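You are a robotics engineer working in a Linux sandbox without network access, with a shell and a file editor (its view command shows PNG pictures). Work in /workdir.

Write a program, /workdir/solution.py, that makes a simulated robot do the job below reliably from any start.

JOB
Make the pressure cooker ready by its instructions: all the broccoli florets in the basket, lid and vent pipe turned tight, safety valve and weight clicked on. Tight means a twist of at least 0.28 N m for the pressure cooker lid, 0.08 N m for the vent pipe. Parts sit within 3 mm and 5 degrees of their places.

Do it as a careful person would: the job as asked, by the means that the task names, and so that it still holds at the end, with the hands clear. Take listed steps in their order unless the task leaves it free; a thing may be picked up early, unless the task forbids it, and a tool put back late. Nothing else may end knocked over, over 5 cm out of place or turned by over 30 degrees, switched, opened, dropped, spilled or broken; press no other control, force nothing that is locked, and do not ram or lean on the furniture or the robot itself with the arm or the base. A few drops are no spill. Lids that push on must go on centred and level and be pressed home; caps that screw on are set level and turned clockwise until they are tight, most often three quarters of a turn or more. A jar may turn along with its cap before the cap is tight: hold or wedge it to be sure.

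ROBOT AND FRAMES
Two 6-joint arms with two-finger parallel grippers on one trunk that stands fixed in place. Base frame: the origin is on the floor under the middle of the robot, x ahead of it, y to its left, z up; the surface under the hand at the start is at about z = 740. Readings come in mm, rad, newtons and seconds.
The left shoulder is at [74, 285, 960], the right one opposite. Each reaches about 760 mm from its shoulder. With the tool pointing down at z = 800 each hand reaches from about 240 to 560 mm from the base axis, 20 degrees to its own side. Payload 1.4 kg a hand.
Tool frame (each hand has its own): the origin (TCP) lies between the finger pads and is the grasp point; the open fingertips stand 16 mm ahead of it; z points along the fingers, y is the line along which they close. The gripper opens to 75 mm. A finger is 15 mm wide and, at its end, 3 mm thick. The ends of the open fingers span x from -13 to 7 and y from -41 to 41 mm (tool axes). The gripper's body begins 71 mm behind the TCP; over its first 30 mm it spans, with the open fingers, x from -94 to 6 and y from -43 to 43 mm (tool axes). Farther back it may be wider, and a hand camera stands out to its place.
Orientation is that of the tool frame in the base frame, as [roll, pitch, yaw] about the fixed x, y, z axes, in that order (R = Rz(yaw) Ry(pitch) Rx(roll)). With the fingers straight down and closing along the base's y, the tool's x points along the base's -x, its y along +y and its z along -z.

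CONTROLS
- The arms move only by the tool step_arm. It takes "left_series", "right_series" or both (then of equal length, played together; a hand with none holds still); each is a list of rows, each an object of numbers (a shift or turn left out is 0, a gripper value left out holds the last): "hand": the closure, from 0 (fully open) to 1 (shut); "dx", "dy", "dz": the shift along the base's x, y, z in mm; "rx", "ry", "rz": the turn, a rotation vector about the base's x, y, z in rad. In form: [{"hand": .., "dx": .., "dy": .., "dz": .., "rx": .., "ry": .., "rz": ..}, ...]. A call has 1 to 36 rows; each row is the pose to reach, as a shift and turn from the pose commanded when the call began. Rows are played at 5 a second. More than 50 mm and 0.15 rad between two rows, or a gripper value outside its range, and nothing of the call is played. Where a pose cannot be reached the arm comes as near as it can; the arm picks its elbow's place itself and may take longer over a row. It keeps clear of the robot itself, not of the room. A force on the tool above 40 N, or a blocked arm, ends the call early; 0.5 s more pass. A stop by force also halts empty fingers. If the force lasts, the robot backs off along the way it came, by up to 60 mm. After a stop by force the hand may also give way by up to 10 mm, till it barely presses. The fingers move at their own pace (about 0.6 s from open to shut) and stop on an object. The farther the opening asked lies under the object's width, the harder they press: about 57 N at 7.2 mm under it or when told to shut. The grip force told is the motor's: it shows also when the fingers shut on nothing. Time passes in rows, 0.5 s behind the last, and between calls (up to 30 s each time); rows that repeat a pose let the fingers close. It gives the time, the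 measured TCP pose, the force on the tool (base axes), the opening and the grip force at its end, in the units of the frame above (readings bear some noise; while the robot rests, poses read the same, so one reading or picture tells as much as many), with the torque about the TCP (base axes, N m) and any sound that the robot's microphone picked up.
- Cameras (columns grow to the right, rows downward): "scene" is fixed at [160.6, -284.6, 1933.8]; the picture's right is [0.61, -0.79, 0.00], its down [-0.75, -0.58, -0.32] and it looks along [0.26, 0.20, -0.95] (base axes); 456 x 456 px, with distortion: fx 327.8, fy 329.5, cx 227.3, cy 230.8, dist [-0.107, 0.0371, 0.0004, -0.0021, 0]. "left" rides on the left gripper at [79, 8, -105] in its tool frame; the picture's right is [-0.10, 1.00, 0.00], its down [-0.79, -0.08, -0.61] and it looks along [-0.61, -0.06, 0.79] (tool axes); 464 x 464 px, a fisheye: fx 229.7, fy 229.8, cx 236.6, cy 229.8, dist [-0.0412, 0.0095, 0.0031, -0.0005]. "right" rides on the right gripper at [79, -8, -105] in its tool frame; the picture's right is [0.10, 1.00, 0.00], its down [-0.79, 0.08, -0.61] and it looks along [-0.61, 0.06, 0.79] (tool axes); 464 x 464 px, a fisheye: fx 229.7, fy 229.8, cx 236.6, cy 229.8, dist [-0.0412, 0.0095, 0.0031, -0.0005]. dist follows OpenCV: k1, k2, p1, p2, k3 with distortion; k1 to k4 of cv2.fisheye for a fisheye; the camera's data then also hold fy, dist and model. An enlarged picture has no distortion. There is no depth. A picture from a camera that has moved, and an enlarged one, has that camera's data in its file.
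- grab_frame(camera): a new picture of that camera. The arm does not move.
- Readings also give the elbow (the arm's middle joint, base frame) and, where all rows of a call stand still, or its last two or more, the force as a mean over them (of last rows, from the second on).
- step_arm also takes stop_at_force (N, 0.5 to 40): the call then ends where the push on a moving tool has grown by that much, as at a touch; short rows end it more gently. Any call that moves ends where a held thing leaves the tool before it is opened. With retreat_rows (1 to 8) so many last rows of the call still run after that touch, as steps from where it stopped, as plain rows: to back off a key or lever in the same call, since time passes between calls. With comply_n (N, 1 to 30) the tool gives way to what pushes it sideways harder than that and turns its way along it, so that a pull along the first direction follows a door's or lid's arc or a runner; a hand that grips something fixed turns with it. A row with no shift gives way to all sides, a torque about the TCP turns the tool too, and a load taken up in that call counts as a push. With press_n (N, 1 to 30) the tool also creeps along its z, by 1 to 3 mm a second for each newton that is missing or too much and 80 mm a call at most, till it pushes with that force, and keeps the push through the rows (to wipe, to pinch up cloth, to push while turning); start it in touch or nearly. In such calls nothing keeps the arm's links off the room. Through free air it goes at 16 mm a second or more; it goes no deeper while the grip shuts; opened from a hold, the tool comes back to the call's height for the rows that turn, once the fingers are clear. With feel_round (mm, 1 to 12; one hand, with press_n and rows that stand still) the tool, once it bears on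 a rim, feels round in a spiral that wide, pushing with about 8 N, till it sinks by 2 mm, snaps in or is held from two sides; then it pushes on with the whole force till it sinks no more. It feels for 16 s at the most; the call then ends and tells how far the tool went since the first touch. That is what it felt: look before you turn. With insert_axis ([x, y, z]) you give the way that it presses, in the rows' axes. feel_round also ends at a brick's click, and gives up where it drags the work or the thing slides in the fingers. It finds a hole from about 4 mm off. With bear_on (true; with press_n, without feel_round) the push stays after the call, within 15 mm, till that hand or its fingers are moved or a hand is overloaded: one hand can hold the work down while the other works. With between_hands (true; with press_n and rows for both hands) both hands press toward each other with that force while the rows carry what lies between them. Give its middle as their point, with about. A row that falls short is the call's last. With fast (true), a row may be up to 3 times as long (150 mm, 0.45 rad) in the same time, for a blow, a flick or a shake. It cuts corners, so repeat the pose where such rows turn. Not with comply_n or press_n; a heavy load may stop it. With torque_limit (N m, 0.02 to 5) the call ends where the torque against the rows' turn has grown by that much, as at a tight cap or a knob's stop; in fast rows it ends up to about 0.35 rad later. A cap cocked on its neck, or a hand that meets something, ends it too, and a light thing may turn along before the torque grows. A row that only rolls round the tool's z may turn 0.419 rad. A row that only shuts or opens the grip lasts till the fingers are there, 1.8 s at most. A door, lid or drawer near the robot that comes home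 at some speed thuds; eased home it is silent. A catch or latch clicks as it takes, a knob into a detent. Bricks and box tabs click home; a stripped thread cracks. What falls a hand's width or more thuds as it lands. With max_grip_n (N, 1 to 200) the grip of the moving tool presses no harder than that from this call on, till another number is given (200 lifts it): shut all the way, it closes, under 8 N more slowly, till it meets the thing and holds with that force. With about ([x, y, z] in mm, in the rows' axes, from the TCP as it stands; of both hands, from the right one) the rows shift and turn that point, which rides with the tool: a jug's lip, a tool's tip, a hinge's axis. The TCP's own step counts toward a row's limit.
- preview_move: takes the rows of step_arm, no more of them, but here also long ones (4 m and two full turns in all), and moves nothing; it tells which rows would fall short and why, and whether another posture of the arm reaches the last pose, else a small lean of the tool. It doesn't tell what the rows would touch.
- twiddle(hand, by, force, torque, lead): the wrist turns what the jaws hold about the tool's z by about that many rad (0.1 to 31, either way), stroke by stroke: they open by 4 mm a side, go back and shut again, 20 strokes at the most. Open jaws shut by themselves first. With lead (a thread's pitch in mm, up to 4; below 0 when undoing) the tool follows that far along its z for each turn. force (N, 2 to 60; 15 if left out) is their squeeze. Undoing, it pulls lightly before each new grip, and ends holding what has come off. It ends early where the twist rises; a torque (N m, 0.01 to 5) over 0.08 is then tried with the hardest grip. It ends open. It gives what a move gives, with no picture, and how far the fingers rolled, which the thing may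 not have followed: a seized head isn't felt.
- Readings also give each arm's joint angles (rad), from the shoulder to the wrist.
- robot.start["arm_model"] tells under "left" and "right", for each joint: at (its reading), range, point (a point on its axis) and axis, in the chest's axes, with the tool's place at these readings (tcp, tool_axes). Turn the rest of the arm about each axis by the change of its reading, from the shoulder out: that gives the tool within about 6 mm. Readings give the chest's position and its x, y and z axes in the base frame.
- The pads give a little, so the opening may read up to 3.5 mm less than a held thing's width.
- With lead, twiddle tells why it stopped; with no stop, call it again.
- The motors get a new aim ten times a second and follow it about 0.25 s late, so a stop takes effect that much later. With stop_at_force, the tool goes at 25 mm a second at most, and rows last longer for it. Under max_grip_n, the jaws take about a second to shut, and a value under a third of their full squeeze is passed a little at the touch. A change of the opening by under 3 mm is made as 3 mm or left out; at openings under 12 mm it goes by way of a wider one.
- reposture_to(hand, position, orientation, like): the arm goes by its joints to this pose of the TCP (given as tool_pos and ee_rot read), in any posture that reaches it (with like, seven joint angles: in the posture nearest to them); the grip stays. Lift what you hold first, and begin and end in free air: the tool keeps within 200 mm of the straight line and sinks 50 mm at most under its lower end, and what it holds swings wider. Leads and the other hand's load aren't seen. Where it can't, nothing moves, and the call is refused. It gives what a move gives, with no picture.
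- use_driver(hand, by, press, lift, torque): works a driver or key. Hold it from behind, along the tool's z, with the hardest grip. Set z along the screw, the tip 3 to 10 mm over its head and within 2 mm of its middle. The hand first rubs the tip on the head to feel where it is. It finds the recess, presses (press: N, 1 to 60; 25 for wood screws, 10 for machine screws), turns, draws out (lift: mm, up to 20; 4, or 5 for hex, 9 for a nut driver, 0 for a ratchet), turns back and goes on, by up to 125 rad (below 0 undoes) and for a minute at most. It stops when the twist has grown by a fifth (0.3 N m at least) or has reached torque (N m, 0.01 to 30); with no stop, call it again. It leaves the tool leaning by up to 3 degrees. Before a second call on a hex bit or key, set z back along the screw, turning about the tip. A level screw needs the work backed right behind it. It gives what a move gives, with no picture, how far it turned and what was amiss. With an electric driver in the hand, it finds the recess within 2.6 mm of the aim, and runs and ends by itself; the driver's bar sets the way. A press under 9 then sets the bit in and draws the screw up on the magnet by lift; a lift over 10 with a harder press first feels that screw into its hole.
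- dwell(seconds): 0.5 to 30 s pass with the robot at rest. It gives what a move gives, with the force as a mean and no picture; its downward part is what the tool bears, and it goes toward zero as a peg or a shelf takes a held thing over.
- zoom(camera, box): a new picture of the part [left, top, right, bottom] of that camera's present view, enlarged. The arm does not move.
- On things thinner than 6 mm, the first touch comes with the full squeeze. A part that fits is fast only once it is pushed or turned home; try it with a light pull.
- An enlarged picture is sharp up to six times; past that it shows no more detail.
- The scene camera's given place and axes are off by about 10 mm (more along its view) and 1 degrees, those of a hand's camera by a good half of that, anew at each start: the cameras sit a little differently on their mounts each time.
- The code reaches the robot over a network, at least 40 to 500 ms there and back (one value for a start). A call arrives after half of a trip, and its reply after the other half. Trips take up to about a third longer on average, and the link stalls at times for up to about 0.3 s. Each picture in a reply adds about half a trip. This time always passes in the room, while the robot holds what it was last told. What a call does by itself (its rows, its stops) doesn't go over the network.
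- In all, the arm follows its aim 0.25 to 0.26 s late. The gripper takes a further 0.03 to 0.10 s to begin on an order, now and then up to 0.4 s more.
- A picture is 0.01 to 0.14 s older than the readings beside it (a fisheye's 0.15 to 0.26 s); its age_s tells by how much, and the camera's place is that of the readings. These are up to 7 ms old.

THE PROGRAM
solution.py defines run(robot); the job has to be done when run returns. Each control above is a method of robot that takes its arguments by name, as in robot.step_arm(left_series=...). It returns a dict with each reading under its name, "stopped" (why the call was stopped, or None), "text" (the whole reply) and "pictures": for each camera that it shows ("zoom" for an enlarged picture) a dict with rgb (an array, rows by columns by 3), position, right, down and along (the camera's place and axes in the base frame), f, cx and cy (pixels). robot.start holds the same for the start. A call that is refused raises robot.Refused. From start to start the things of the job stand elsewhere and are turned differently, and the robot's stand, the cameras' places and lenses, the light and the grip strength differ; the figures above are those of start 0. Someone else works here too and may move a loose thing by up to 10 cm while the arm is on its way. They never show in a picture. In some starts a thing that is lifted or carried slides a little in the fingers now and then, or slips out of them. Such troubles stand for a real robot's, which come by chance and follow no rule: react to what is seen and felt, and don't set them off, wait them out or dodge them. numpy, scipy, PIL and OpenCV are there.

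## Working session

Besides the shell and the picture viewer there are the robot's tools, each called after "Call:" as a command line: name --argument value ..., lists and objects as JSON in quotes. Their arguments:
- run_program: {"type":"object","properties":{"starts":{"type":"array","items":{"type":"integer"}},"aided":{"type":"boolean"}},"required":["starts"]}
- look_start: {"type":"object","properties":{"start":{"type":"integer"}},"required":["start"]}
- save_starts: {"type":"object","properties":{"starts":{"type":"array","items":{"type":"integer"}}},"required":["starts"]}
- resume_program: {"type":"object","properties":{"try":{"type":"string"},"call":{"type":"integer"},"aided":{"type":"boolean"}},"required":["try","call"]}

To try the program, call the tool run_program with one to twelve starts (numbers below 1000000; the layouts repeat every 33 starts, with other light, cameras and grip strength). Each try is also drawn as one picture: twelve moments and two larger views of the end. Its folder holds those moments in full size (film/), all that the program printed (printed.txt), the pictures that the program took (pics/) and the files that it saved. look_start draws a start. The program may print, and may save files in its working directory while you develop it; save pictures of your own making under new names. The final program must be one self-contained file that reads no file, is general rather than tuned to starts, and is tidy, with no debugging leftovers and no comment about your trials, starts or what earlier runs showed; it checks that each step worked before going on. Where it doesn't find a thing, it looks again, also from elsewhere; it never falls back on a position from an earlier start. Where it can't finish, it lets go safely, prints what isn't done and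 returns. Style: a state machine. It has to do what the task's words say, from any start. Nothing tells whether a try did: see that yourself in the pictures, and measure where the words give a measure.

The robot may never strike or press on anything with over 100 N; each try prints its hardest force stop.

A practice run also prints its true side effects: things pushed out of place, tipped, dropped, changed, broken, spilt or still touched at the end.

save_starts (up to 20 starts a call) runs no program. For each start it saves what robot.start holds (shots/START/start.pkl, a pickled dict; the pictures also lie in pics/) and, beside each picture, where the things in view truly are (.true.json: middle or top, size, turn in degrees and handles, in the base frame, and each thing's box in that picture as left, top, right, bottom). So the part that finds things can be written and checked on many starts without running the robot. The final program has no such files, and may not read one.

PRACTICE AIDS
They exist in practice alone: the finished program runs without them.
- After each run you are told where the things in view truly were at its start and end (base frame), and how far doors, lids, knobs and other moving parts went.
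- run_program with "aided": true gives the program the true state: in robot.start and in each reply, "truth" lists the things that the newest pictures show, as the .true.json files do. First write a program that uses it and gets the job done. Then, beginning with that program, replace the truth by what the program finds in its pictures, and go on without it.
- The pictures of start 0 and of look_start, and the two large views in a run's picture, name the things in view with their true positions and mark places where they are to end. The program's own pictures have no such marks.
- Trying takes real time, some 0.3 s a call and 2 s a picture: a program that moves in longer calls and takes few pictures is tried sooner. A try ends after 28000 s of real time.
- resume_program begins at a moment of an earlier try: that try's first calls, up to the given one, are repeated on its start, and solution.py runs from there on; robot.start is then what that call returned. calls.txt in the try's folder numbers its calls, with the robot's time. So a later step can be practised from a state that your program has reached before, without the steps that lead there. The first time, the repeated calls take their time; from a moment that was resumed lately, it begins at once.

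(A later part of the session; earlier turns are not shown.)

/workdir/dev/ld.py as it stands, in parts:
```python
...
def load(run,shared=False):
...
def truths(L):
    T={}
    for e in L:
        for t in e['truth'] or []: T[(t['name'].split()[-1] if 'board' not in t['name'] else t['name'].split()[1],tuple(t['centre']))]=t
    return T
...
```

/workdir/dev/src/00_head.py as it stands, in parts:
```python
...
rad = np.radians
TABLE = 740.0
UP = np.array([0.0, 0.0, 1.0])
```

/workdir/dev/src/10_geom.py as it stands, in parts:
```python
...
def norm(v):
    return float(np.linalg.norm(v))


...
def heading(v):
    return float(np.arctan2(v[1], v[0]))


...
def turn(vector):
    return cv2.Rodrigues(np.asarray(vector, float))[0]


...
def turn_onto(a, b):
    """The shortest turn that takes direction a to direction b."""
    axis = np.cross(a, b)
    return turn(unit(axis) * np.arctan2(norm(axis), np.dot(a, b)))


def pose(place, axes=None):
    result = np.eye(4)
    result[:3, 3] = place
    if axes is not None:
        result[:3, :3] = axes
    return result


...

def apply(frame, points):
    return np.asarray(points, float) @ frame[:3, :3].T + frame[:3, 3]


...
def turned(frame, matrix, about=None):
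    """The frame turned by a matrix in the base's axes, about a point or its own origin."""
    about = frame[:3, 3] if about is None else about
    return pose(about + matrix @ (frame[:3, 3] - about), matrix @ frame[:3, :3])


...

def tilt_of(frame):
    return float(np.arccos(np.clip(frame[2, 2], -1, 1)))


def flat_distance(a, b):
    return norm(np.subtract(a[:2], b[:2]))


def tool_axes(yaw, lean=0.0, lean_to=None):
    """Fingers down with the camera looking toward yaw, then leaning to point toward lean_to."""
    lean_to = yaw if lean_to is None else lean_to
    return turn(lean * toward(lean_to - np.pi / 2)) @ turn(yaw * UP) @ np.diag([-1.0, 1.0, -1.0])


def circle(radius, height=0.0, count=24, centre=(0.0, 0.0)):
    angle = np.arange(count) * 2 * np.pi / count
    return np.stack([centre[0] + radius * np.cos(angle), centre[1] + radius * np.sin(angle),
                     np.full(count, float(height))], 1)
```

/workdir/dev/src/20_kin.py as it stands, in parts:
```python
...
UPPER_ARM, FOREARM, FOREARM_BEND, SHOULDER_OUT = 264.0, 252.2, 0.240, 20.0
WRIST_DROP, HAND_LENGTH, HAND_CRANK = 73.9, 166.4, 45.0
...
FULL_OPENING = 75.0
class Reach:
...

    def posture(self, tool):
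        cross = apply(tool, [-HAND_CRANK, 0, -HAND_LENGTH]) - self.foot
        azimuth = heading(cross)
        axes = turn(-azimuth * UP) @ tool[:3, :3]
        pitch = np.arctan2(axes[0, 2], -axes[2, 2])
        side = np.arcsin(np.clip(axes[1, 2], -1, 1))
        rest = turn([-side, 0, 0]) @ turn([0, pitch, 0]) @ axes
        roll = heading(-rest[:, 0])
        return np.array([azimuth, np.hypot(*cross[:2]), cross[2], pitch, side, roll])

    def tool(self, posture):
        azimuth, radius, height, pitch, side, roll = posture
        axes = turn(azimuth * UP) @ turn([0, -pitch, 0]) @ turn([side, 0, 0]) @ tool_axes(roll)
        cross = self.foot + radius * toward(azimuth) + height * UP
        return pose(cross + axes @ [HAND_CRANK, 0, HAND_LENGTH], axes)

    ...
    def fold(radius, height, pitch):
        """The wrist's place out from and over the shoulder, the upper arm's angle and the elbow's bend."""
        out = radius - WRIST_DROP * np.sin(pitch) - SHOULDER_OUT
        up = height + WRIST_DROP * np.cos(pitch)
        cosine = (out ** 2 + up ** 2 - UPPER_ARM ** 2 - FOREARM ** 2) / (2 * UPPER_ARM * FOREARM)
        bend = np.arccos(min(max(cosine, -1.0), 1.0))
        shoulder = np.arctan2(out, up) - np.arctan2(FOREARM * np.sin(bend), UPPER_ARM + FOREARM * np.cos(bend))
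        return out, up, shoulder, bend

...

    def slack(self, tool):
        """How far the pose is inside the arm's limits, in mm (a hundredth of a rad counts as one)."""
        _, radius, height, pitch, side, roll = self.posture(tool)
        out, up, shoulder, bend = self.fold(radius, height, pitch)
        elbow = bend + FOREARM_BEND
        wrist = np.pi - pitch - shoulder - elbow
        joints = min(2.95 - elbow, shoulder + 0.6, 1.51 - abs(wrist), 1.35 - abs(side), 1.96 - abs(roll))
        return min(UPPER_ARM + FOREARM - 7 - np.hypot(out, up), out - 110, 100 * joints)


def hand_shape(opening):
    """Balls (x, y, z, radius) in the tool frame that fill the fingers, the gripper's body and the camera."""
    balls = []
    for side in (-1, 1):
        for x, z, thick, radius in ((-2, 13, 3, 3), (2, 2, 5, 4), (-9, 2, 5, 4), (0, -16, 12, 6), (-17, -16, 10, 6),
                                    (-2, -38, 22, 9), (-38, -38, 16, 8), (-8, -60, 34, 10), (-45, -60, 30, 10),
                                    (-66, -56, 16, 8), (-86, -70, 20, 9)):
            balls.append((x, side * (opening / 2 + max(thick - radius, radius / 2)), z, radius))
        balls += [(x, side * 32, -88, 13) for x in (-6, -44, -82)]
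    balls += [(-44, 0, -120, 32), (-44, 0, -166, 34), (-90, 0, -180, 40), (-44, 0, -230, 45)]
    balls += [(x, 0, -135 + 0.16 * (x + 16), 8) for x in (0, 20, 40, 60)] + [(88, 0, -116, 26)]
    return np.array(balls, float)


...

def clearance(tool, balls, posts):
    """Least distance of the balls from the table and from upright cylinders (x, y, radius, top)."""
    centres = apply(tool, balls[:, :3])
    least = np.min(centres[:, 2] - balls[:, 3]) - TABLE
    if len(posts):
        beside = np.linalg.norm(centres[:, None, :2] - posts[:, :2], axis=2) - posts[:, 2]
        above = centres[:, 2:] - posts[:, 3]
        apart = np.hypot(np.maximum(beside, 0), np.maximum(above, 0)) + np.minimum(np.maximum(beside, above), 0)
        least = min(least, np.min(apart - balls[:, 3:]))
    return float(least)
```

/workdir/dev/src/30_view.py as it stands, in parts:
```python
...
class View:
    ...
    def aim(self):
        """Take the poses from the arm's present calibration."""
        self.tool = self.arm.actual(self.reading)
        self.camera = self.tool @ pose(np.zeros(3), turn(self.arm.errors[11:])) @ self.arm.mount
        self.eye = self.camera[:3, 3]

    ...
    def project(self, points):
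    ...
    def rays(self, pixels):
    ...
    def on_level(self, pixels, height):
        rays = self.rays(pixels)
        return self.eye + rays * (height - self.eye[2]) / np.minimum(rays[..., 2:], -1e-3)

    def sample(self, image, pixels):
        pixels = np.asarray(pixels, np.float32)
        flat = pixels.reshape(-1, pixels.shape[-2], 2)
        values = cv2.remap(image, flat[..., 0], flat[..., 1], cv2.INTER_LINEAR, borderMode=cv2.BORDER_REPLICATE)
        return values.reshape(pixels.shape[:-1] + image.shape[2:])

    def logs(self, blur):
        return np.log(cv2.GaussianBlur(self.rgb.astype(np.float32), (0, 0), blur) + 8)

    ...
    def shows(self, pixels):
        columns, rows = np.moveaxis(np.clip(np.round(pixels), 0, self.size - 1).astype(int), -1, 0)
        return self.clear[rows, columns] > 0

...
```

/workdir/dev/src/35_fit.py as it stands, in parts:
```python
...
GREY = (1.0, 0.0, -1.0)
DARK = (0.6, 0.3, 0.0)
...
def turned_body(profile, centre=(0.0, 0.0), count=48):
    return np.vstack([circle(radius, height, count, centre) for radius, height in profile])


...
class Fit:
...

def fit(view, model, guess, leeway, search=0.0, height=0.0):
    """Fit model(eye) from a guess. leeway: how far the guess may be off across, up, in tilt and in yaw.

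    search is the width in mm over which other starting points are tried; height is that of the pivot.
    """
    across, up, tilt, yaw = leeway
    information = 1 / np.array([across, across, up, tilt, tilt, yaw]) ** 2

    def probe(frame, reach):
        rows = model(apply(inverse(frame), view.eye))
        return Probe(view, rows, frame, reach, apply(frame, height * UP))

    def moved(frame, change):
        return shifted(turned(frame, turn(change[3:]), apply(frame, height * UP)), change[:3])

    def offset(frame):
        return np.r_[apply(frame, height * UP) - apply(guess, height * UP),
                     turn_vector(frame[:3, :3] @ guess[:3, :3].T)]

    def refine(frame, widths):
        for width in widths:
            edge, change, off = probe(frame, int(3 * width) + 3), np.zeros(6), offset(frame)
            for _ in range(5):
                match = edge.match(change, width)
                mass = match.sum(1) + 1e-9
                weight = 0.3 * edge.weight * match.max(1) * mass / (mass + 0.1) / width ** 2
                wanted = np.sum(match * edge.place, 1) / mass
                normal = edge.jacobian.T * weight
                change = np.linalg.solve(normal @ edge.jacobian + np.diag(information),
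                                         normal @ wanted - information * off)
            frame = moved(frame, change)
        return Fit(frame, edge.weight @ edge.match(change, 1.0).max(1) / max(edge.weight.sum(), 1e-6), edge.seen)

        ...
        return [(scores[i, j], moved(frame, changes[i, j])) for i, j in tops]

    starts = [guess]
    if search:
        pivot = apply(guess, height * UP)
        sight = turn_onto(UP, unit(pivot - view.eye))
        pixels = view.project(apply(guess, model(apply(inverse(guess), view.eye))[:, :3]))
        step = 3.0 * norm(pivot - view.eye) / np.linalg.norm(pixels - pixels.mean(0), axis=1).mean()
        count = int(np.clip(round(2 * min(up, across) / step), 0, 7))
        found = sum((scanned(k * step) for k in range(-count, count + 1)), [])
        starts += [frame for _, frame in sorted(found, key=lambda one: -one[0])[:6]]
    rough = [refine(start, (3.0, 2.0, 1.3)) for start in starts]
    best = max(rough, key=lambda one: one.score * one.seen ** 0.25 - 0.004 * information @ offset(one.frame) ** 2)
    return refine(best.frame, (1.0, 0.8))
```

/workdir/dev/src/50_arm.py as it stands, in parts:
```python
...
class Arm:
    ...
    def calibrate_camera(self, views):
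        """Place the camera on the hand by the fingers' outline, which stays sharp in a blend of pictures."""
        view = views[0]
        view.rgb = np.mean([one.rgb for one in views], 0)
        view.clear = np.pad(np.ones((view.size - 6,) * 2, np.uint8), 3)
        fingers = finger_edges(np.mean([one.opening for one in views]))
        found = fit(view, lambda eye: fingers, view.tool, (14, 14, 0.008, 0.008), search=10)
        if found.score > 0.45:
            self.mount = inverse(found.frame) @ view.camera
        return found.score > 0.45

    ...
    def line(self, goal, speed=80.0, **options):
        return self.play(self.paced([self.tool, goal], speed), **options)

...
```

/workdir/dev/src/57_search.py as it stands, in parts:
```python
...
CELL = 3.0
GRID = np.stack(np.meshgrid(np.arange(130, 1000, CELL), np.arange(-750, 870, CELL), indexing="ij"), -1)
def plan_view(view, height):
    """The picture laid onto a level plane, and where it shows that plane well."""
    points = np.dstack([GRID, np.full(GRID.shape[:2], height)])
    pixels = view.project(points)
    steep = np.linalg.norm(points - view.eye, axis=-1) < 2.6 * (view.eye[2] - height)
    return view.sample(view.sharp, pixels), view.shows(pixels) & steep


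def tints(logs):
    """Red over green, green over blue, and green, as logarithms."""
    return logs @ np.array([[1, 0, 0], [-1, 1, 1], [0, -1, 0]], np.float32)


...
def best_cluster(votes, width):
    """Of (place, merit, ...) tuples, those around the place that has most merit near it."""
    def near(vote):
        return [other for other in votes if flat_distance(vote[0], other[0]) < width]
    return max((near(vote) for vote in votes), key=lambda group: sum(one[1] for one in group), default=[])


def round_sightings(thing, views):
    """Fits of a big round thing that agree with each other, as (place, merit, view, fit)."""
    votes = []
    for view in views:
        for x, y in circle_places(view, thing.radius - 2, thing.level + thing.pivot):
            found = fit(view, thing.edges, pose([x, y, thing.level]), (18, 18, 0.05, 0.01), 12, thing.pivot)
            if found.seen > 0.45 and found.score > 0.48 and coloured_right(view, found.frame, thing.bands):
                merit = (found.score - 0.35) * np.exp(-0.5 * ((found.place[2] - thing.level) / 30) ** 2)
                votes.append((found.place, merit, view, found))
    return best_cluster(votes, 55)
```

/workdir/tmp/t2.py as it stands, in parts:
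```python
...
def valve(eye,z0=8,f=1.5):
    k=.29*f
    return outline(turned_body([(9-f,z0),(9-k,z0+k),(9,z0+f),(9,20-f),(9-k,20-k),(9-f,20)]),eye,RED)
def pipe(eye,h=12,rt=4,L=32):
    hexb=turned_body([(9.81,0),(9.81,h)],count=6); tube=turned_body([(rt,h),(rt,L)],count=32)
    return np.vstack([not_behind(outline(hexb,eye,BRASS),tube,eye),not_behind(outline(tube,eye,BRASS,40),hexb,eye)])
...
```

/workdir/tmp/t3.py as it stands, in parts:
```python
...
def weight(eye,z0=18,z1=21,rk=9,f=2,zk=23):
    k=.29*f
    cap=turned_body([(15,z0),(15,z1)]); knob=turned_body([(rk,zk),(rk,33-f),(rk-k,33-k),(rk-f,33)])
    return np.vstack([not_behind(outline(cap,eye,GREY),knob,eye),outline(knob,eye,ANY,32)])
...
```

```bash
cd /workdir
python3 - <<'E'
p='dev/src/10_geom.py'; s=open(p).read()
s=s.replace('''def apply(frame, points):''','''def spun(frame, angles):
    """The frame turned about its own z by each of the angles."""
    return frame @ np.array([pose(np.zeros(3), turn(angle * UP)) for angle in angles])


def apply(frame, points):''')
s=s.replace('''def tilt_of(frame):''','''def levelled(frame, axis=UP):
    """The frame with its z turned onto the axis."""
    return turned(frame, turn_onto(frame[:3, 2], axis))


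def tilt_of(frame):''')
s=s.replace('''UP = np''','''UP = np''')
open(p,'w').write(s)

p='dev/src/20_kin.py'; s=open(p).read()
a=s.index("    def posture"); b=s.index("    def tool(self")
s=s[:a]+'''    def posture(self, tools):
        cross = tools[..., :3, :] @ [-HAND_CRANK, 0, -HAND_LENGTH, 1] - self.foot
        azimuth = np.arctan2(cross[..., 1], cross[..., 0])
        cos, sin = np.cos(azimuth), np.sin(azimuth)
        x, z = [(cos * tools[..., 0, k] + sin * tools[..., 1, k], cos * tools[..., 1, k] - sin * tools[..., 0, k],
                 tools[..., 2, k]) for k in (0, 2)]
        pitch, side = np.arctan2(z[0], -z[2]), np.arcsin(np.clip(z[1], -1, 1))
        ahead, over = np.cos(pitch) * x[0] + np.sin(pitch) * x[2], np.cos(pitch) * x[2] - np.sin(pitch) * x[0]
        roll = np.arctan2(-np.cos(side) * x[1] - np.sin(side) * over, -ahead)
        return np.array([azimuth, np.hypot(cross[..., 0], cross[..., 1]), cross[..., 2], pitch, side, roll])

'''+s[b:]
s=s.replace("np.arccos(min(max(cosine, -1.0), 1.0))","np.arccos(np.clip(cosine, -1, 1))")
a=s.index("    def slack"); b=s.index("def hand_shape")
s=s[:a]+'''    def slack(self, tools):
        """How far the poses are inside the arm's limits, in mm (a hundredth of a rad counts as one)."""
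        _, radius, height, pitch, side, roll = self.posture(tools)
        out, up, shoulder, bend = self.fold(radius, height, pitch)
        elbow = bend + FOREARM_BEND
        wrist = np.pi - pitch - shoulder - elbow
        joints = np.min([2.95 - elbow, shoulder + 0.6, 1.51 - abs(wrist), 1.35 - abs(side), 1.96 - abs(roll)], 0)
        return np.min([UPPER_ARM + FOREARM - 7 - np.hypot(out, up), out - 110, 100 * joints], 0)


'''+s[b:]
a=s.index("def clearance")
s=s[:a].rstrip()+"\n"
open(p,'w').write(s)

p='dev/src/35_fit.py'; s=open(p).read()
s=s.replace('''def fit(view, model, guess, leeway, search=0.0, height=0.0):
    """Fit model(eye) from a guess. leeway: how far the guess may be off across, up, in tilt and in yaw.

    search is the width in mm over which other starting points are tried; height is that of the pivot.
    """
    across, up, tilt, yaw = leeway
    information = 1 / np.array([across, across, up, tilt, tilt, yaw]) ** 2
''','''def leeway(across, up, tilt, yaw=0.01):
    """The inverse spread of a guess at a thing that stands on something."""
    return np.diag(np.array([across, across, up, tilt, tilt, yaw], float) ** -2)


def leeway_in_hand(tool, slide, swing):
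    """The same for a thing between the fingers, which can slide along them and swing about their closing line."""
    axes = np.kron(np.eye(2), tool[:3, :3])
    return axes @ np.diag(np.array([slide, 1.2, slide, min(swing, 0.03), swing, 0.03], float) ** -2) @ axes.T


def fit(view, model, guess, information, search=0.0, height=0.0):
    """Fit model(eye) from a guess that has some leeway.

    search is the width in mm over which other starting points are tried; height is that of the pivot.
    """
''')
s=s.replace("np.diag(information),","information,").replace("information * off)","information @ off)")
s=s.replace("round(2 * min(up, across) / step)","round(2 / np.sqrt(information[2, 2]) / step)")
s=s.replace("    best = max(rough, key=lambda one: one.score * one.seen ** 0.25 - 0.004 * information @ offset(one.frame) ** 2)\n",
"""    best = max(rough, key=lambda one: one.score * one.seen ** 0.25
               - 0.004 * offset(one.frame) @ information @ offset(one.frame))
""")
open(p,'w').write(s)
p='dev/src/50_arm.py'; s=open(p).read()
s=s.replace("(14, 14, 0.008, 0.008), search","leeway(14, 14, 0.008, 0.008), search")
open(p,'w').write(s)
p='dev/src/57_search.py'; s=open(p).read()
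s=s.replace("(18, 18, 0.05, 0.01), 12","leeway(18, 18, 0.05), 12")
open(p,'w').write(s)
E
cat > dev/src/45_things.py <<'E'


# ---------------------------------------------------------------- the things and how each is seen and held

SOLID = -1000.0
STEEL, WOOD, RUBBER = (-0.9, -0.24), (-0.3, 1.0), (-3.0, -0.75)
ALL_ROUND = rad(np.arange(0, 360, 10))
LYING = turn([0, np.pi / 2, 0]) @ turn([0, 0, np.pi / 6])


def grip(point, depth, lean, yaw=0.0):
    """The tool's pose when it pinches the point that far ahead of the TCP. Leaning forward raises its heel."""
    axes = tool_axes(rad(yaw), rad(lean))
    return pose(point - depth * axes[:, 2], axes)


class Thing:
    """A part, and where it was last seen. Its frame has the origin under its middle and z up.

    posts are upright tubes (x, y, inner and outer radius, top) that stand for it in planning; the hand may touch the
    first. Its edges are fitted about the point at the pivot's height.
    """
    name, radius, top, pivot = "", 0.0, 0.0, 0.0
    width, opening, squeeze = (0.0, 0.0), FULL_OPENING, 60.0
    leans = (0, 10, -10, 20, -20, 30, -30, 38, 45)
    symmetry = ALL_ROUND
    small = False

    def __init__(self):
        self.frame, self.level, self.mark, self.fitted = None, TABLE, object(), False

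    @property
    def place(self):
        return self.frame[:3, 3]

    @property
    def middle(self):
        return apply(self.frame, self.pivot * UP)

    @property
    def lying(self):
        return tilt_of(self.frame) > rad(45)

    def posts(self):
        return [(0, 0, SOLID, self.radius, self.top)]

    def obstacles(self):
        if self.lying:
            return np.array([[*apply(self.frame, self.top / 2 * UP)[:2], SOLID, np.hypot(self.radius, self.top / 2),
                              self.level + 2 * self.radius]])
        posts = np.array(self.posts(), float)
        posts[:, :2] = apply(self.frame, posts[:, :3] * [1, 1, 0])[:, :2]
        posts[:, 4] += self.place[2]
        return posts

    def hull(self, margin=0.0):
        return apply(self.frame, turned_body([(self.radius + margin, 0), (self.radius + margin, self.top)], count=16))

    def grips(self):
        """Pairs of a grip in the thing's frame and what speaks against it."""
        return [(self.grip(lean), abs(lean) / 8) for lean in self.leans]

    def stances(self):
        """The frames that the thing might as well have, and what speaks against each."""
        return spun(self.frame, self.symmetry), np.zeros(len(self.symmetry))

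    def find_turn(self, views, frame):
        return frame


def turn_by_contrast(views, frame, angles, inside, outside, colour):
    """The frame turned to where the points inside differ most from those outside in that colour."""
    frames, gains = spun(frame, angles), np.zeros(len(angles))
    for view in views:
        pixels = [view.project(np.array([apply(one, points) for one in frames])) for points in (inside, outside)]
        change = (view.sample(view.sharp, pixels[1]) - view.sample(view.sharp, pixels[0])) @ colour
        gains += np.mean(np.clip(change, -0.3, 1.0) * view.shows(pixels[0]) * view.shows(pixels[1]), 1)
    return frames[np.argmax(gains)]


class Pot(Thing):
    name, radius, top, pivot = "pot", 92.0, 114.0, 112.0
    width, opening = (11.0, 24.0), 42.0
    bands = [(55, 112, *STEEL)]
    edges = staticmethod(pot_edges)

    def posts(self):
        return [(0, 0, 77, 92, 114)] + [(x, y, SOLID, 16, 87) for x in (-107, 107) for y in (-11, 11)]

    def hull(self, margin=0.0):
        handles = [(x, y, z) for x in (-124 - margin, 124 + margin) for y in (-26, 26) for z in (68, 88)]
        return np.vstack([super().hull(margin), apply(self.frame, handles)])

    def grips(self):
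        skewed = [(turned(grip([0, 84.5, 108], 3, lean, yaw), turn([rad(-skew), 0, 0]), np.array([0, 84.5, 108])),
                   abs(lean) / 5 + skew / 2.5) for lean in (0, 15, 30) for yaw in (0, 180) for skew in (0, 7, 14)]
        return skewed

    def find_turn(self, views, frame):
        inside = np.array([(x, y, 85) for x in (-112, -102, 102, 112) for y in (-12, 0, 12)], float)
        outside = inside @ turn(rad(45) * UP)
        return turn_by_contrast(views, frame, rad(np.arange(-90, 90, 3)), inside, outside, np.add(GREY, DARK))


class Trivet(Thing):
    name, radius, top, pivot = "trivet", 73.0, 25.0, 23.0
    width, opening = (0.8, 6.5), 20.0
    leans = (10, 16, 4, 25, 35, 45, -15)
    symmetry = rad([0, 120, 240])
    bands = [(45, 23, *WOOD), (85, 23, *WOOD), (70.5, 23, -0.75, 0.2)]
    edges = staticmethod(trivet_edges)

    def posts(self):
        return [(0, 0, SOLID, 11, 25), (0, 0, 68, 73, 25)]

    def grips(self):
        inward = [(grip([-26, 0, 21], 7, lean), abs(lean - 10) / 8) for lean in self.leans]
        return inward + [(grip([-40, 0, 21], 7, lean, 180), 2 + lean / 8) for lean in (0, 15, 30, 45)]

    def find_turn(self, views, frame):
        spokes = spun(np.eye(4), self.symmetry)
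        inside, outside = (np.vstack([apply(spoke, [(-out, side, 24) for out in range(18, 62, 4) for side in sides])
                                      for spoke in spokes]) for sides in ((0, 0), (-7, 7)))
        return turn_by_contrast(views, frame, rad(np.arange(-60, 60, 1.0)), inside, outside, GREY)


class Basket(Thing):
    name, radius, top, pivot = "basket", 73.0, 74.0, 40.0
    width, opening = (13.0, 22.0), 42.0
    bands = [(50, 40, *STEEL), (85, 40, *WOOD)]
    edges = staticmethod(basket_edges)

    def posts(self):
        return [(0, 0, SOLID, 10, 74), (0, 0, 66, 73, 40)]

    def grip(self, lean):
        return grip([0, 0, 65], 5, lean)


class Ring(Thing):
    name, radius, top, pivot = "ring", 87.0, 9.0, 4.5
    width, opening, squeeze = (3.0, 12.0), 26.0, 25.0
    bands = [(82.5, 4.5, *RUBBER)]
    edges = staticmethod(ring_edges)

    def posts(self):
        return [(0, 0, 78, 87, 9)]

    def grips(self):
        return [(grip([0, 82.5, 4.5], 13.5 + lean / 15, lean, yaw), lean / 4) for lean in (0, 15, 30) for yaw in (0, 180)]


class Lid(Thing):
    name, radius, top, pivot = "lid", 98.0, 58.0, 14.0
    width, opening = (36.0, 49.0), 66.0
    leans = (0, 10, -10, 20, 30, 38, 45, 52)
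    bands = [(60, 24, *STEEL), (110, 14, *WOOD)]
    edges = staticmethod(lid_edges)

    def posts(self):
        return [(0, 0, SOLID, 23, 58), (0, 0, SOLID, 76, 25), (0, 0, SOLID, 98, 16)]

    def grip(self, lean):
        return grip([0, 0, 47], 3, lean)


class Floret(Thing):
    name, radius, top, pivot, small = "floret", 26.0, 41.0, 22.0, True
    width, opening, squeeze = (24.0, 58.0), 70.0, 4.5
    area = (500, 3200)

    @staticmethod
    def coloured(tint):
        return (tint[..., 0] < -0.36) & (tint[..., 1] > 0.1)

    def grip(self, lean):
        return grip([0, 0, 20], 4, lean)

    def stances(self):
        return spun(self.frame, ALL_ROUND), 9 * np.abs(np.sin(ALL_ROUND)) ** 1.5


class Valve(Thing):
    name, radius, top, pivot, small = "safety valve", 9.0, 20.0, 14.0, True
    width, opening = (14.0, 20.5), 38.0
    area = (170, 700)
    edges = staticmethod(valve_edges)

    @staticmethod
    def coloured(tint):
        return tint[..., 0] > 0.42

    def grip(self, lean):
        return grip([0, 0, 15], 10 + abs(lean) / 30, lean)


class Weight(Thing):
    name, radius, top, pivot, small = "weight", 15.0, 33.0, 22.0, True
    width, opening = (26.0, 32.5), 50.0
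    area = (330, 1500)
    edges = staticmethod(weight_edges)

    @staticmethod
    def coloured(tint):
        warmth = tint[..., 0] + tint[..., 1]
        return (warmth < -0.15) & (warmth + 0.4 * tint[..., 2] < -0.42) & (tint[..., 2] < -0.25) & (tint[..., 0] > -0.4)

    def grip(self, lean):
        return grip([0, 0, 13], 8, lean)


class Pipe(Thing):
    name, radius, top, pivot, small = "vent pipe", 10.0, 32.0, 12.0, True
    width, opening = (5.0, 21.0), 36.0
    area = (130, 800)
    edges = staticmethod(pipe_edges)

    @staticmethod
    def coloured(tint):
        return (tint[..., 1] > 0.31) & (np.abs(tint[..., 0]) < 0.25)

    def grip(self, lean):
        return grip([0, 0, 23], 8, lean)
E
cat >> dev/src/57_search.py <<'E'


def hidden_by(view, things, margin=4.0):
    """The picture's pixels that those things cover."""
    mask = np.zeros((view.size, view.size), np.uint8)
    for thing in things:
        pixels = np.clip(view.project(thing.hull(margin)), -9000, 9000)
        cv2.fillConvexPoly(mask, cv2.convexHull(np.round(pixels).astype(np.int32)), 1)
    return mask > 0


def blobs(view, thing, height, hidden=False):
    """Patches of the thing's colour and size, as (place at that height, pixels)."""
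    blur = 0.8 if view.fisheye is not None else 2.0
    mask = thing.coloured(tints(view.logs(blur)) - view.arm.table_tint) & (view.clear > 0) & ~np.asarray(hidden)
    count, labels = cv2.connectedComponents(cv2.morphologyEx(mask.astype(np.uint8), cv2.MORPH_CLOSE, np.ones((3, 3))))
    found = []
    for label in 1 + np.flatnonzero(np.bincount(labels.ravel(), minlength=count)[1:] >= 12):
        pixels = np.argwhere(labels == label)[:, ::-1].astype(float)
        middle = pixels.mean(0)
        ray, right, down = view.rays(middle + [[0, 0], [1, 0], [0, 1]])
        place = view.on_level(middle, height)
        area = len(pixels) * norm(np.cross(right - ray, down - ray)) * norm(place - view.eye) ** 2
        if ray[2] < -0.15 and thing.area[0] < area < thing.area[1]:
            found.append((place, pixels))
    return found


def small_sightings(thing, views, covers, chart):
    """Places on the table where a small thing seems to be, the likeliest first."""
    votes = []
    for view in views:
        for place, _ in blobs(view, thing, TABLE + 3 + thing.pivot, hidden_by(view, covers)):
            if chart.on_table(place, -25) and norm(place - view.eye) < 750:
                votes.append((place, (350 / max(norm(place - view.eye), 250)) ** 2))
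    places = []
    while votes:
        group = best_cluster(votes, 22)
        places.append(np.average([vote[0] for vote in group], 0, [vote[1] for vote in group]))
        votes = [vote for vote in votes if flat_distance(vote[0], places[-1]) > 35]
    return places


def distance_map(mask):
    """The distance from the marked cells in mm, negative inside them."""
    if not mask.any():
        return np.full(mask.shape, 1000.0)
    return CELL * (ndimage.distance_transform_edt(~mask) - ndimage.distance_transform_edt(mask))


def look_up(chart, points):
    cells = np.round((np.asarray(points)[..., :2] - GRID[0, 0]) / CELL).astype(int)
    return chart[np.clip(cells[..., 0], 0, chart.shape[0] - 1), np.clip(cells[..., 1], 0, chart.shape[1] - 1)]


def opened(mask, cells):
    return cv2.morphologyEx(mask.astype(np.uint8), cv2.MORPH_OPEN, np.ones((cells, cells))) > 0


class Chart:
    """The table without the job's parts: its edges, the prep board, other low things and the instruction card."""

    def __init__(self, views, things):
        layers = []
        for view in views:
            image, shown = plan_view(view, TABLE + 3)
            pixels = np.clip(np.round(view.project(np.dstack([GRID, np.full(shown.shape, TABLE + 3)]))), 0, view.size - 1)
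            shown &= ~hidden_by(view, things, 6)[pixels[..., 1].astype(int), pixels[..., 0].astype(int)]
            layers.append(np.ma.array(tints(image) - view.arm.table_tint, mask=np.dstack([~shown] * 3)))
        red, green, light = np.moveaxis(np.ma.median(np.ma.stack(layers), 0).filled(0.0), 2, 0)
        grey, yellow = red + green < -0.2, green - red + 0.25 * light > 0.21
        wood = ~grey & ~yellow
        x, y = GRID[:, 0, 0], GRID[0, :, 1]
        share = ndimage.uniform_filter1d(wood[:, (y > -300) & (y < 500)].mean(1), 3)
        self.front = x[np.flatnonzero((share < 0.35) & (x < 420)).max(initial=0)] + CELL
        share = ndimage.uniform_filter1d(wood[(x > self.front + 5) & (x < self.front + 330)].mean(0), 3)
        self.right = y[np.flatnonzero((share < 0.2) & (y < -380)).max(initial=0)] + CELL
        self.left = y[np.flatnonzero((share < 0.2) & (y > 480)).min(initial=len(y) - 1)] - CELL
        self.inside = np.min([GRID[..., 0] - self.front, GRID[..., 1] - self.right, self.left - GRID[..., 1]], 0)

        board = np.zeros(wood.shape, np.uint8)
        count, labels = cv2.connectedComponents(opened(
            (red < -0.14) & (light > 0.55) & (self.inside > 0) & (GRID[..., 0] < self.front + 280), 4).astype(np.uint8))
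        if count > 1:
            sizes = np.bincount(labels.ravel())[1:]
            cells = np.argwhere(labels == 1 + np.argmax(sizes))[:, ::-1]
            cv2.fillConvexPoly(board, np.round(cv2.boxPoints(cv2.minAreaRect(cells))).astype(np.int32), 1)
        self.board = distance_map(board > 0)
        other = (self.inside > 6) & (self.board > 7)
        self.card = distance_map(opened(grey & other & (GRID[..., 0] > self.front + 280), 15))
        self.low = distance_map(opened(yellow & other, 5))

    def on_table(self, place, margin):
        return look_up(self.inside, place) > margin and look_up(self.card, place) > margin

    def level(self, place):
        return TABLE + 8.0 if look_up(self.board, place) < 0 else TABLE


class Room:
    """All that a hand and its load have to keep clear of."""

    def __init__(self, chart, posts):
        self.chart, self.posts = chart, np.vstack(posts)

    def clearance(self, tools, balls):
        """For each pose, the least distance from the room of the balls that ride with it."""
        centres = np.einsum("...ij,nj->...ni", tools[..., :3, :3], balls[:, :3]) + tools[..., None, :3, 3]
        height = centres[..., 2]

        def apart(beside, above):
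            return np.hypot(np.maximum(beside, 0), np.maximum(above, 0)) + np.minimum(np.maximum(beside, above), 0)

        least = height - TABLE + balls[:, 4]
        for x, y, inner, outer, top in self.posts:
            out = np.hypot(centres[..., 0] - x, centres[..., 1] - y)
            least = np.minimum(least, apart(np.maximum(out - outer, inner - out), height - top) + balls[:, 4])
        if self.chart is not None:
            least = np.minimum(least, centres[..., 1] - self.chart.right)
            for layer, top in ((self.chart.board, 8), (self.chart.low, 12), (self.chart.card, 275)):
                least = np.minimum(least, apart(look_up(layer, centres), height - TABLE - top) + balls[:, 4])
        return np.min(least - balls[:, 3], -1)
E
cat > tmp/t10.py <<'E'
import sys; sys.path.insert(0,'dev'); sys.path.insert(0,'tmp')
from geo import *
import time
S=pickle.load(open('tmp/surveys.pkl','rb'))
def world(k):
    L=load('008_start%d'%k,True); arms={e['side']:e['arm'] for e in L}
    for s,a in arms.items(): a.mount,a.errors,a.table_tint=S[k][0][s]
    V=[e['v'] for e in L if e['tag']=='survey']
    for v in V: v.aim()
    big=[Pot(),Lid(),Basket(),Trivet(),Ring()]
    for t in big: t.frame=t.find_turn(V,S[k][1][t.name]); t.level=t.place[2]
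    return L,arms,V,big
if __name__=='__main__':
  ims=[]
  for k in S:
    L,arms,V,big=world(k); TT=truths(L); t0=time.time()
    C=Chart(V,big[:4])
    print(k,C.front,C.right,C.left,'%.1fs'%(time.time()-t0),[(t.name,round(np.degrees(heading(t.frame[:,0]))),[x['yaw'] for kk,x in TT.items() if kk[0]==t.name][0]) for t in big[:4:3]])
    im=np.full(C.board.shape+(3,),255,np.uint8); im[C.inside>0]=(200,150,100); im[C.board<0]=(255,255,200); im[C.low<0]=(255,200,0); im[C.card<0]=(120,120,120)
    for th in (Valve(),Pipe(),Weight(),Floret()):
        P=small_sightings(th,V,big[:3],C); tr=[np.array(kk[1]) for kk in TT if kk[0]==th.name.split()[-1]]
        print('   ',th.name,[round(min(flat_distance(p,q) for q in tr)) for p in P],len(tr))
        for p in P[:len(tr)]: cv2.circle(im,tuple(int(q) for q in ((p[:2]-GRID[0,0])/CELL)[::-1]),4,(0,0,255),1)
    for t in big:
        for x,y,i,o,top in t.obstacles(): cv2.circle(im,tuple(int(q) for q in ((np.array([x,y])-GRID[0,0])/CELL)[::-1]),int(o/CELL),(0,0,0),1)
    ims.append(im[::-1,::-1])
  cv2.imwrite('tmp/a.png',np.vstack([np.hstack(ims[i:i+2]) for i in range(0,len(ims),2)])[...,::-1])
E
python3 tmp/t10.py
```

```text
0 247.0 -618.0 654.0 0.6s [('pot', 78, -95.0), ('trivet', -22, -81.0)]
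    safety valve [2] 1
    vent pipe [8] 1
    weight [128, 208, 6, 265, 228, 163] 1
    floret [7, 5, 5] 3
2 298.0 -462.0 801.0 0.5s [('pot', 87, -87.0), ('trivet', -19, -79.0)]
    safety valve [3] 1
    vent pipe [5] 1
    weight [6, 185, 180] 1
    floret [8, 7, 6] 3
3 253.0 -468.0 795.0 0.5s [('pot', 84, -90.0), ('trivet', -14, -73.0)]
    safety valve [5] 1
    vent pipe [4] 1
    weight [3, 235] 1
    floret [12, 10, 10] 3
4 253.0 -570.0 702.0 0.5s [('pot', -87, -90.0), ('trivet', -18, -78.0)]
    safety valve [5] 1
    vent pipe [4, 1026, 1025, 1024, 1043, 1090] 1
    weight [2, 154, 244, 248, 183, 292] 1
    floret [10, 12, 2] 3
5 241.0 -564.0 705.0 0.5s [('pot', 81, -93.0), ('trivet', -9, -70.0)]
    safety valve [10] 1
    vent pipe [7] 1
    weight [5, 199, 143, 161, 146, 136, 205, 195] 1
    floret [8, 1, 2] 3
6 292.0 -516.0 753.0 0.5s [('pot', 78, -95.0), ('trivet', 0, -180.0)]
    safety valve [7] 1
    vent pipe [6] 1
    weight [4, 98, 151, 95] 1
    floret [4, 4, 3] 3
10 199.0 -516.0 753.0 0.5s [('pot', 6, 178.0), ('trivet', -10, -71.0)]
    safety valve [2] 1
    vent pipe [3] 1
    weight [3, 195, 246, 204, 142, 234, 539] 1
    floret [8, 5, 5] 3
11 343.0 -570.0 696.0 0.5s [('pot', 81, -90.0), ('trivet', -35, -93.0)]
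    safety valve [10] 1
    vent pipe [10, 922] 1
    weight [12, 226, 147, 106, 183] 1
    floret [3, 4, 7] 3
```

View /workdir/tmp/a.png

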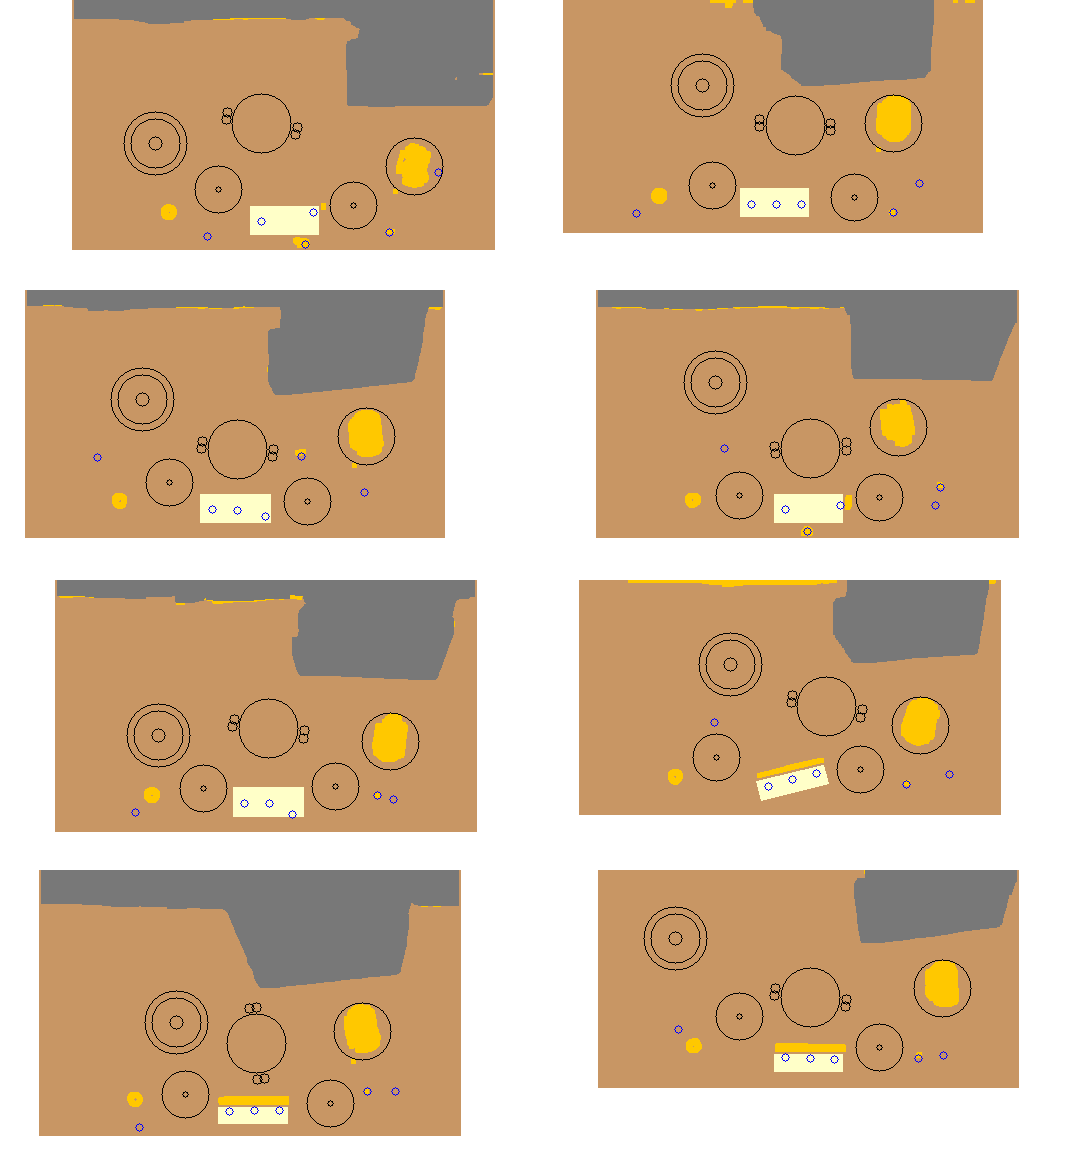

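```bash
cd /workdir && python3 - <<'E'
p='dev/src/57_search.py'; s=open(p).read()
a=s.index("        count, labels = cv2.connectedComponents(opened("); b=s.index("        self.board = distance_map")
s=s[:a]+'''        cream = opened((red < -0.14) & (light > 0.5) & (self.inside > 0) & (GRID[..., 0] < self.front + 280), 3)
        count, labels = cv2.connectedComponents(cv2.dilate(cream.astype(np.uint8), np.ones((9, 9))))
        if count > 1:
            cells = np.argwhere(cream & (labels == np.argmax(np.bincount(labels[cream]))))[:, ::-1]
            cv2.fillConvexPoly(board, np.round(cv2.boxPoints(cv2.minAreaRect(cells))).astype(np.int32), 1)
'''+s[b:]
s=s.replace('''        self.low = distance_map(opened(yellow & other, 5))''','''        self.low = distance_map(opened(yellow & other & (red > -0.25) & (light > 0.2), 6))''')
s=s.replace('''        if ray[2] < -0.15 and thing.area[0] < area < thing.area[1]:
''','''        narrow, wide = np.linalg.eigvalsh(np.cov(pixels.T) + np.eye(2) / 12)
        compact = wide < 12 * narrow and len(pixels) > 7 * np.sqrt(narrow * wide)
        if ray[2] < -0.15 and compact and thing.area[0] < area < thing.area[1]:
''')
s=s.replace("if chart.on_table(place, -25) and","if chart.on_table(place, -8) and")
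open(p,'w').write(s)
p='dev/src/45_things.py'; s=open(p).read()
s=s.replace("    return frames[np.argmax(gains)]","    return frames[np.argmax(ndimage.gaussian_filter1d(gains, 2, mode=\"wrap\"))]")
s=s.replace("[(x, y, 85) for x in (-112, -102, 102, 112) for y in (-12, 0, 12)]","[(x, y, 80) for x in (-114, -104, 104, 114) for y in (-20, -10, 0, 10, 20)]")
open(p,'w').write(s)
E
sed -i 's/P=small_sightings(th,V,big\[:3\],C)/P=small_sightings(th,V,big[:3]+(big[4:] if th.name=="weight" else []),C)/' tmp/t10.py; python3 tmp/t10.py
```

```text
0 247.0 -618.0 654.0 0.6s [('pot', 84, -95.0), ('trivet', -22, -81.0)]
    safety valve [2] 1
    vent pipe [8] 1
    weight [6] 1
    floret [7, 5, 5] 3
2 298.0 -462.0 801.0 0.4s [('pot', -87, -87.0), ('trivet', -19, -79.0)]
    safety valve [3] 1
    vent pipe [6] 1
    weight [6] 1
    floret [8, 7, 6] 3
3 253.0 -468.0 795.0 0.4s [('pot', -90, -90.0), ('trivet', -14, -73.0)]
    safety valve [5] 1
    vent pipe [4] 1
    weight [3, 235] 1
    floret [12, 10, 10] 3
4 253.0 -570.0 702.0 0.5s [('pot', -90, -90.0), ('trivet', -18, -78.0)]
    safety valve [5] 1
    vent pipe [4, 1024] 1
    weight [2] 1
    floret [10, 12, 2] 3
5 241.0 -564.0 705.0 0.5s [('pot', 87, -93.0), ('trivet', -9, -70.0)]
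    safety valve [10] 1
    vent pipe [7] 1
    weight [5, 161] 1
    floret [8, 1, 2] 3
6 292.0 -516.0 753.0 0.5s [('pot', 84, -95.0), ('trivet', 0, -180.0)]
    safety valve [7] 1
    vent pipe [6] 1
    weight [4] 1
    floret [4, 4, 3] 3
10 199.0 -516.0 753.0 0.5s [('pot', 3, 178.0), ('trivet', -10, -71.0)]
    safety valve [2] 1
    vent pipe [3] 1
    weight [3, 539] 1
    floret [8, 5, 5] 3
11 343.0 -570.0 696.0 0.5s [('pot', 87, -90.0), ('trivet', -35, -93.0)]
    safety valve [10] 1
    vent pipe [10] 1
    weight [12] 1
    floret [3, 4, 7] 3
```

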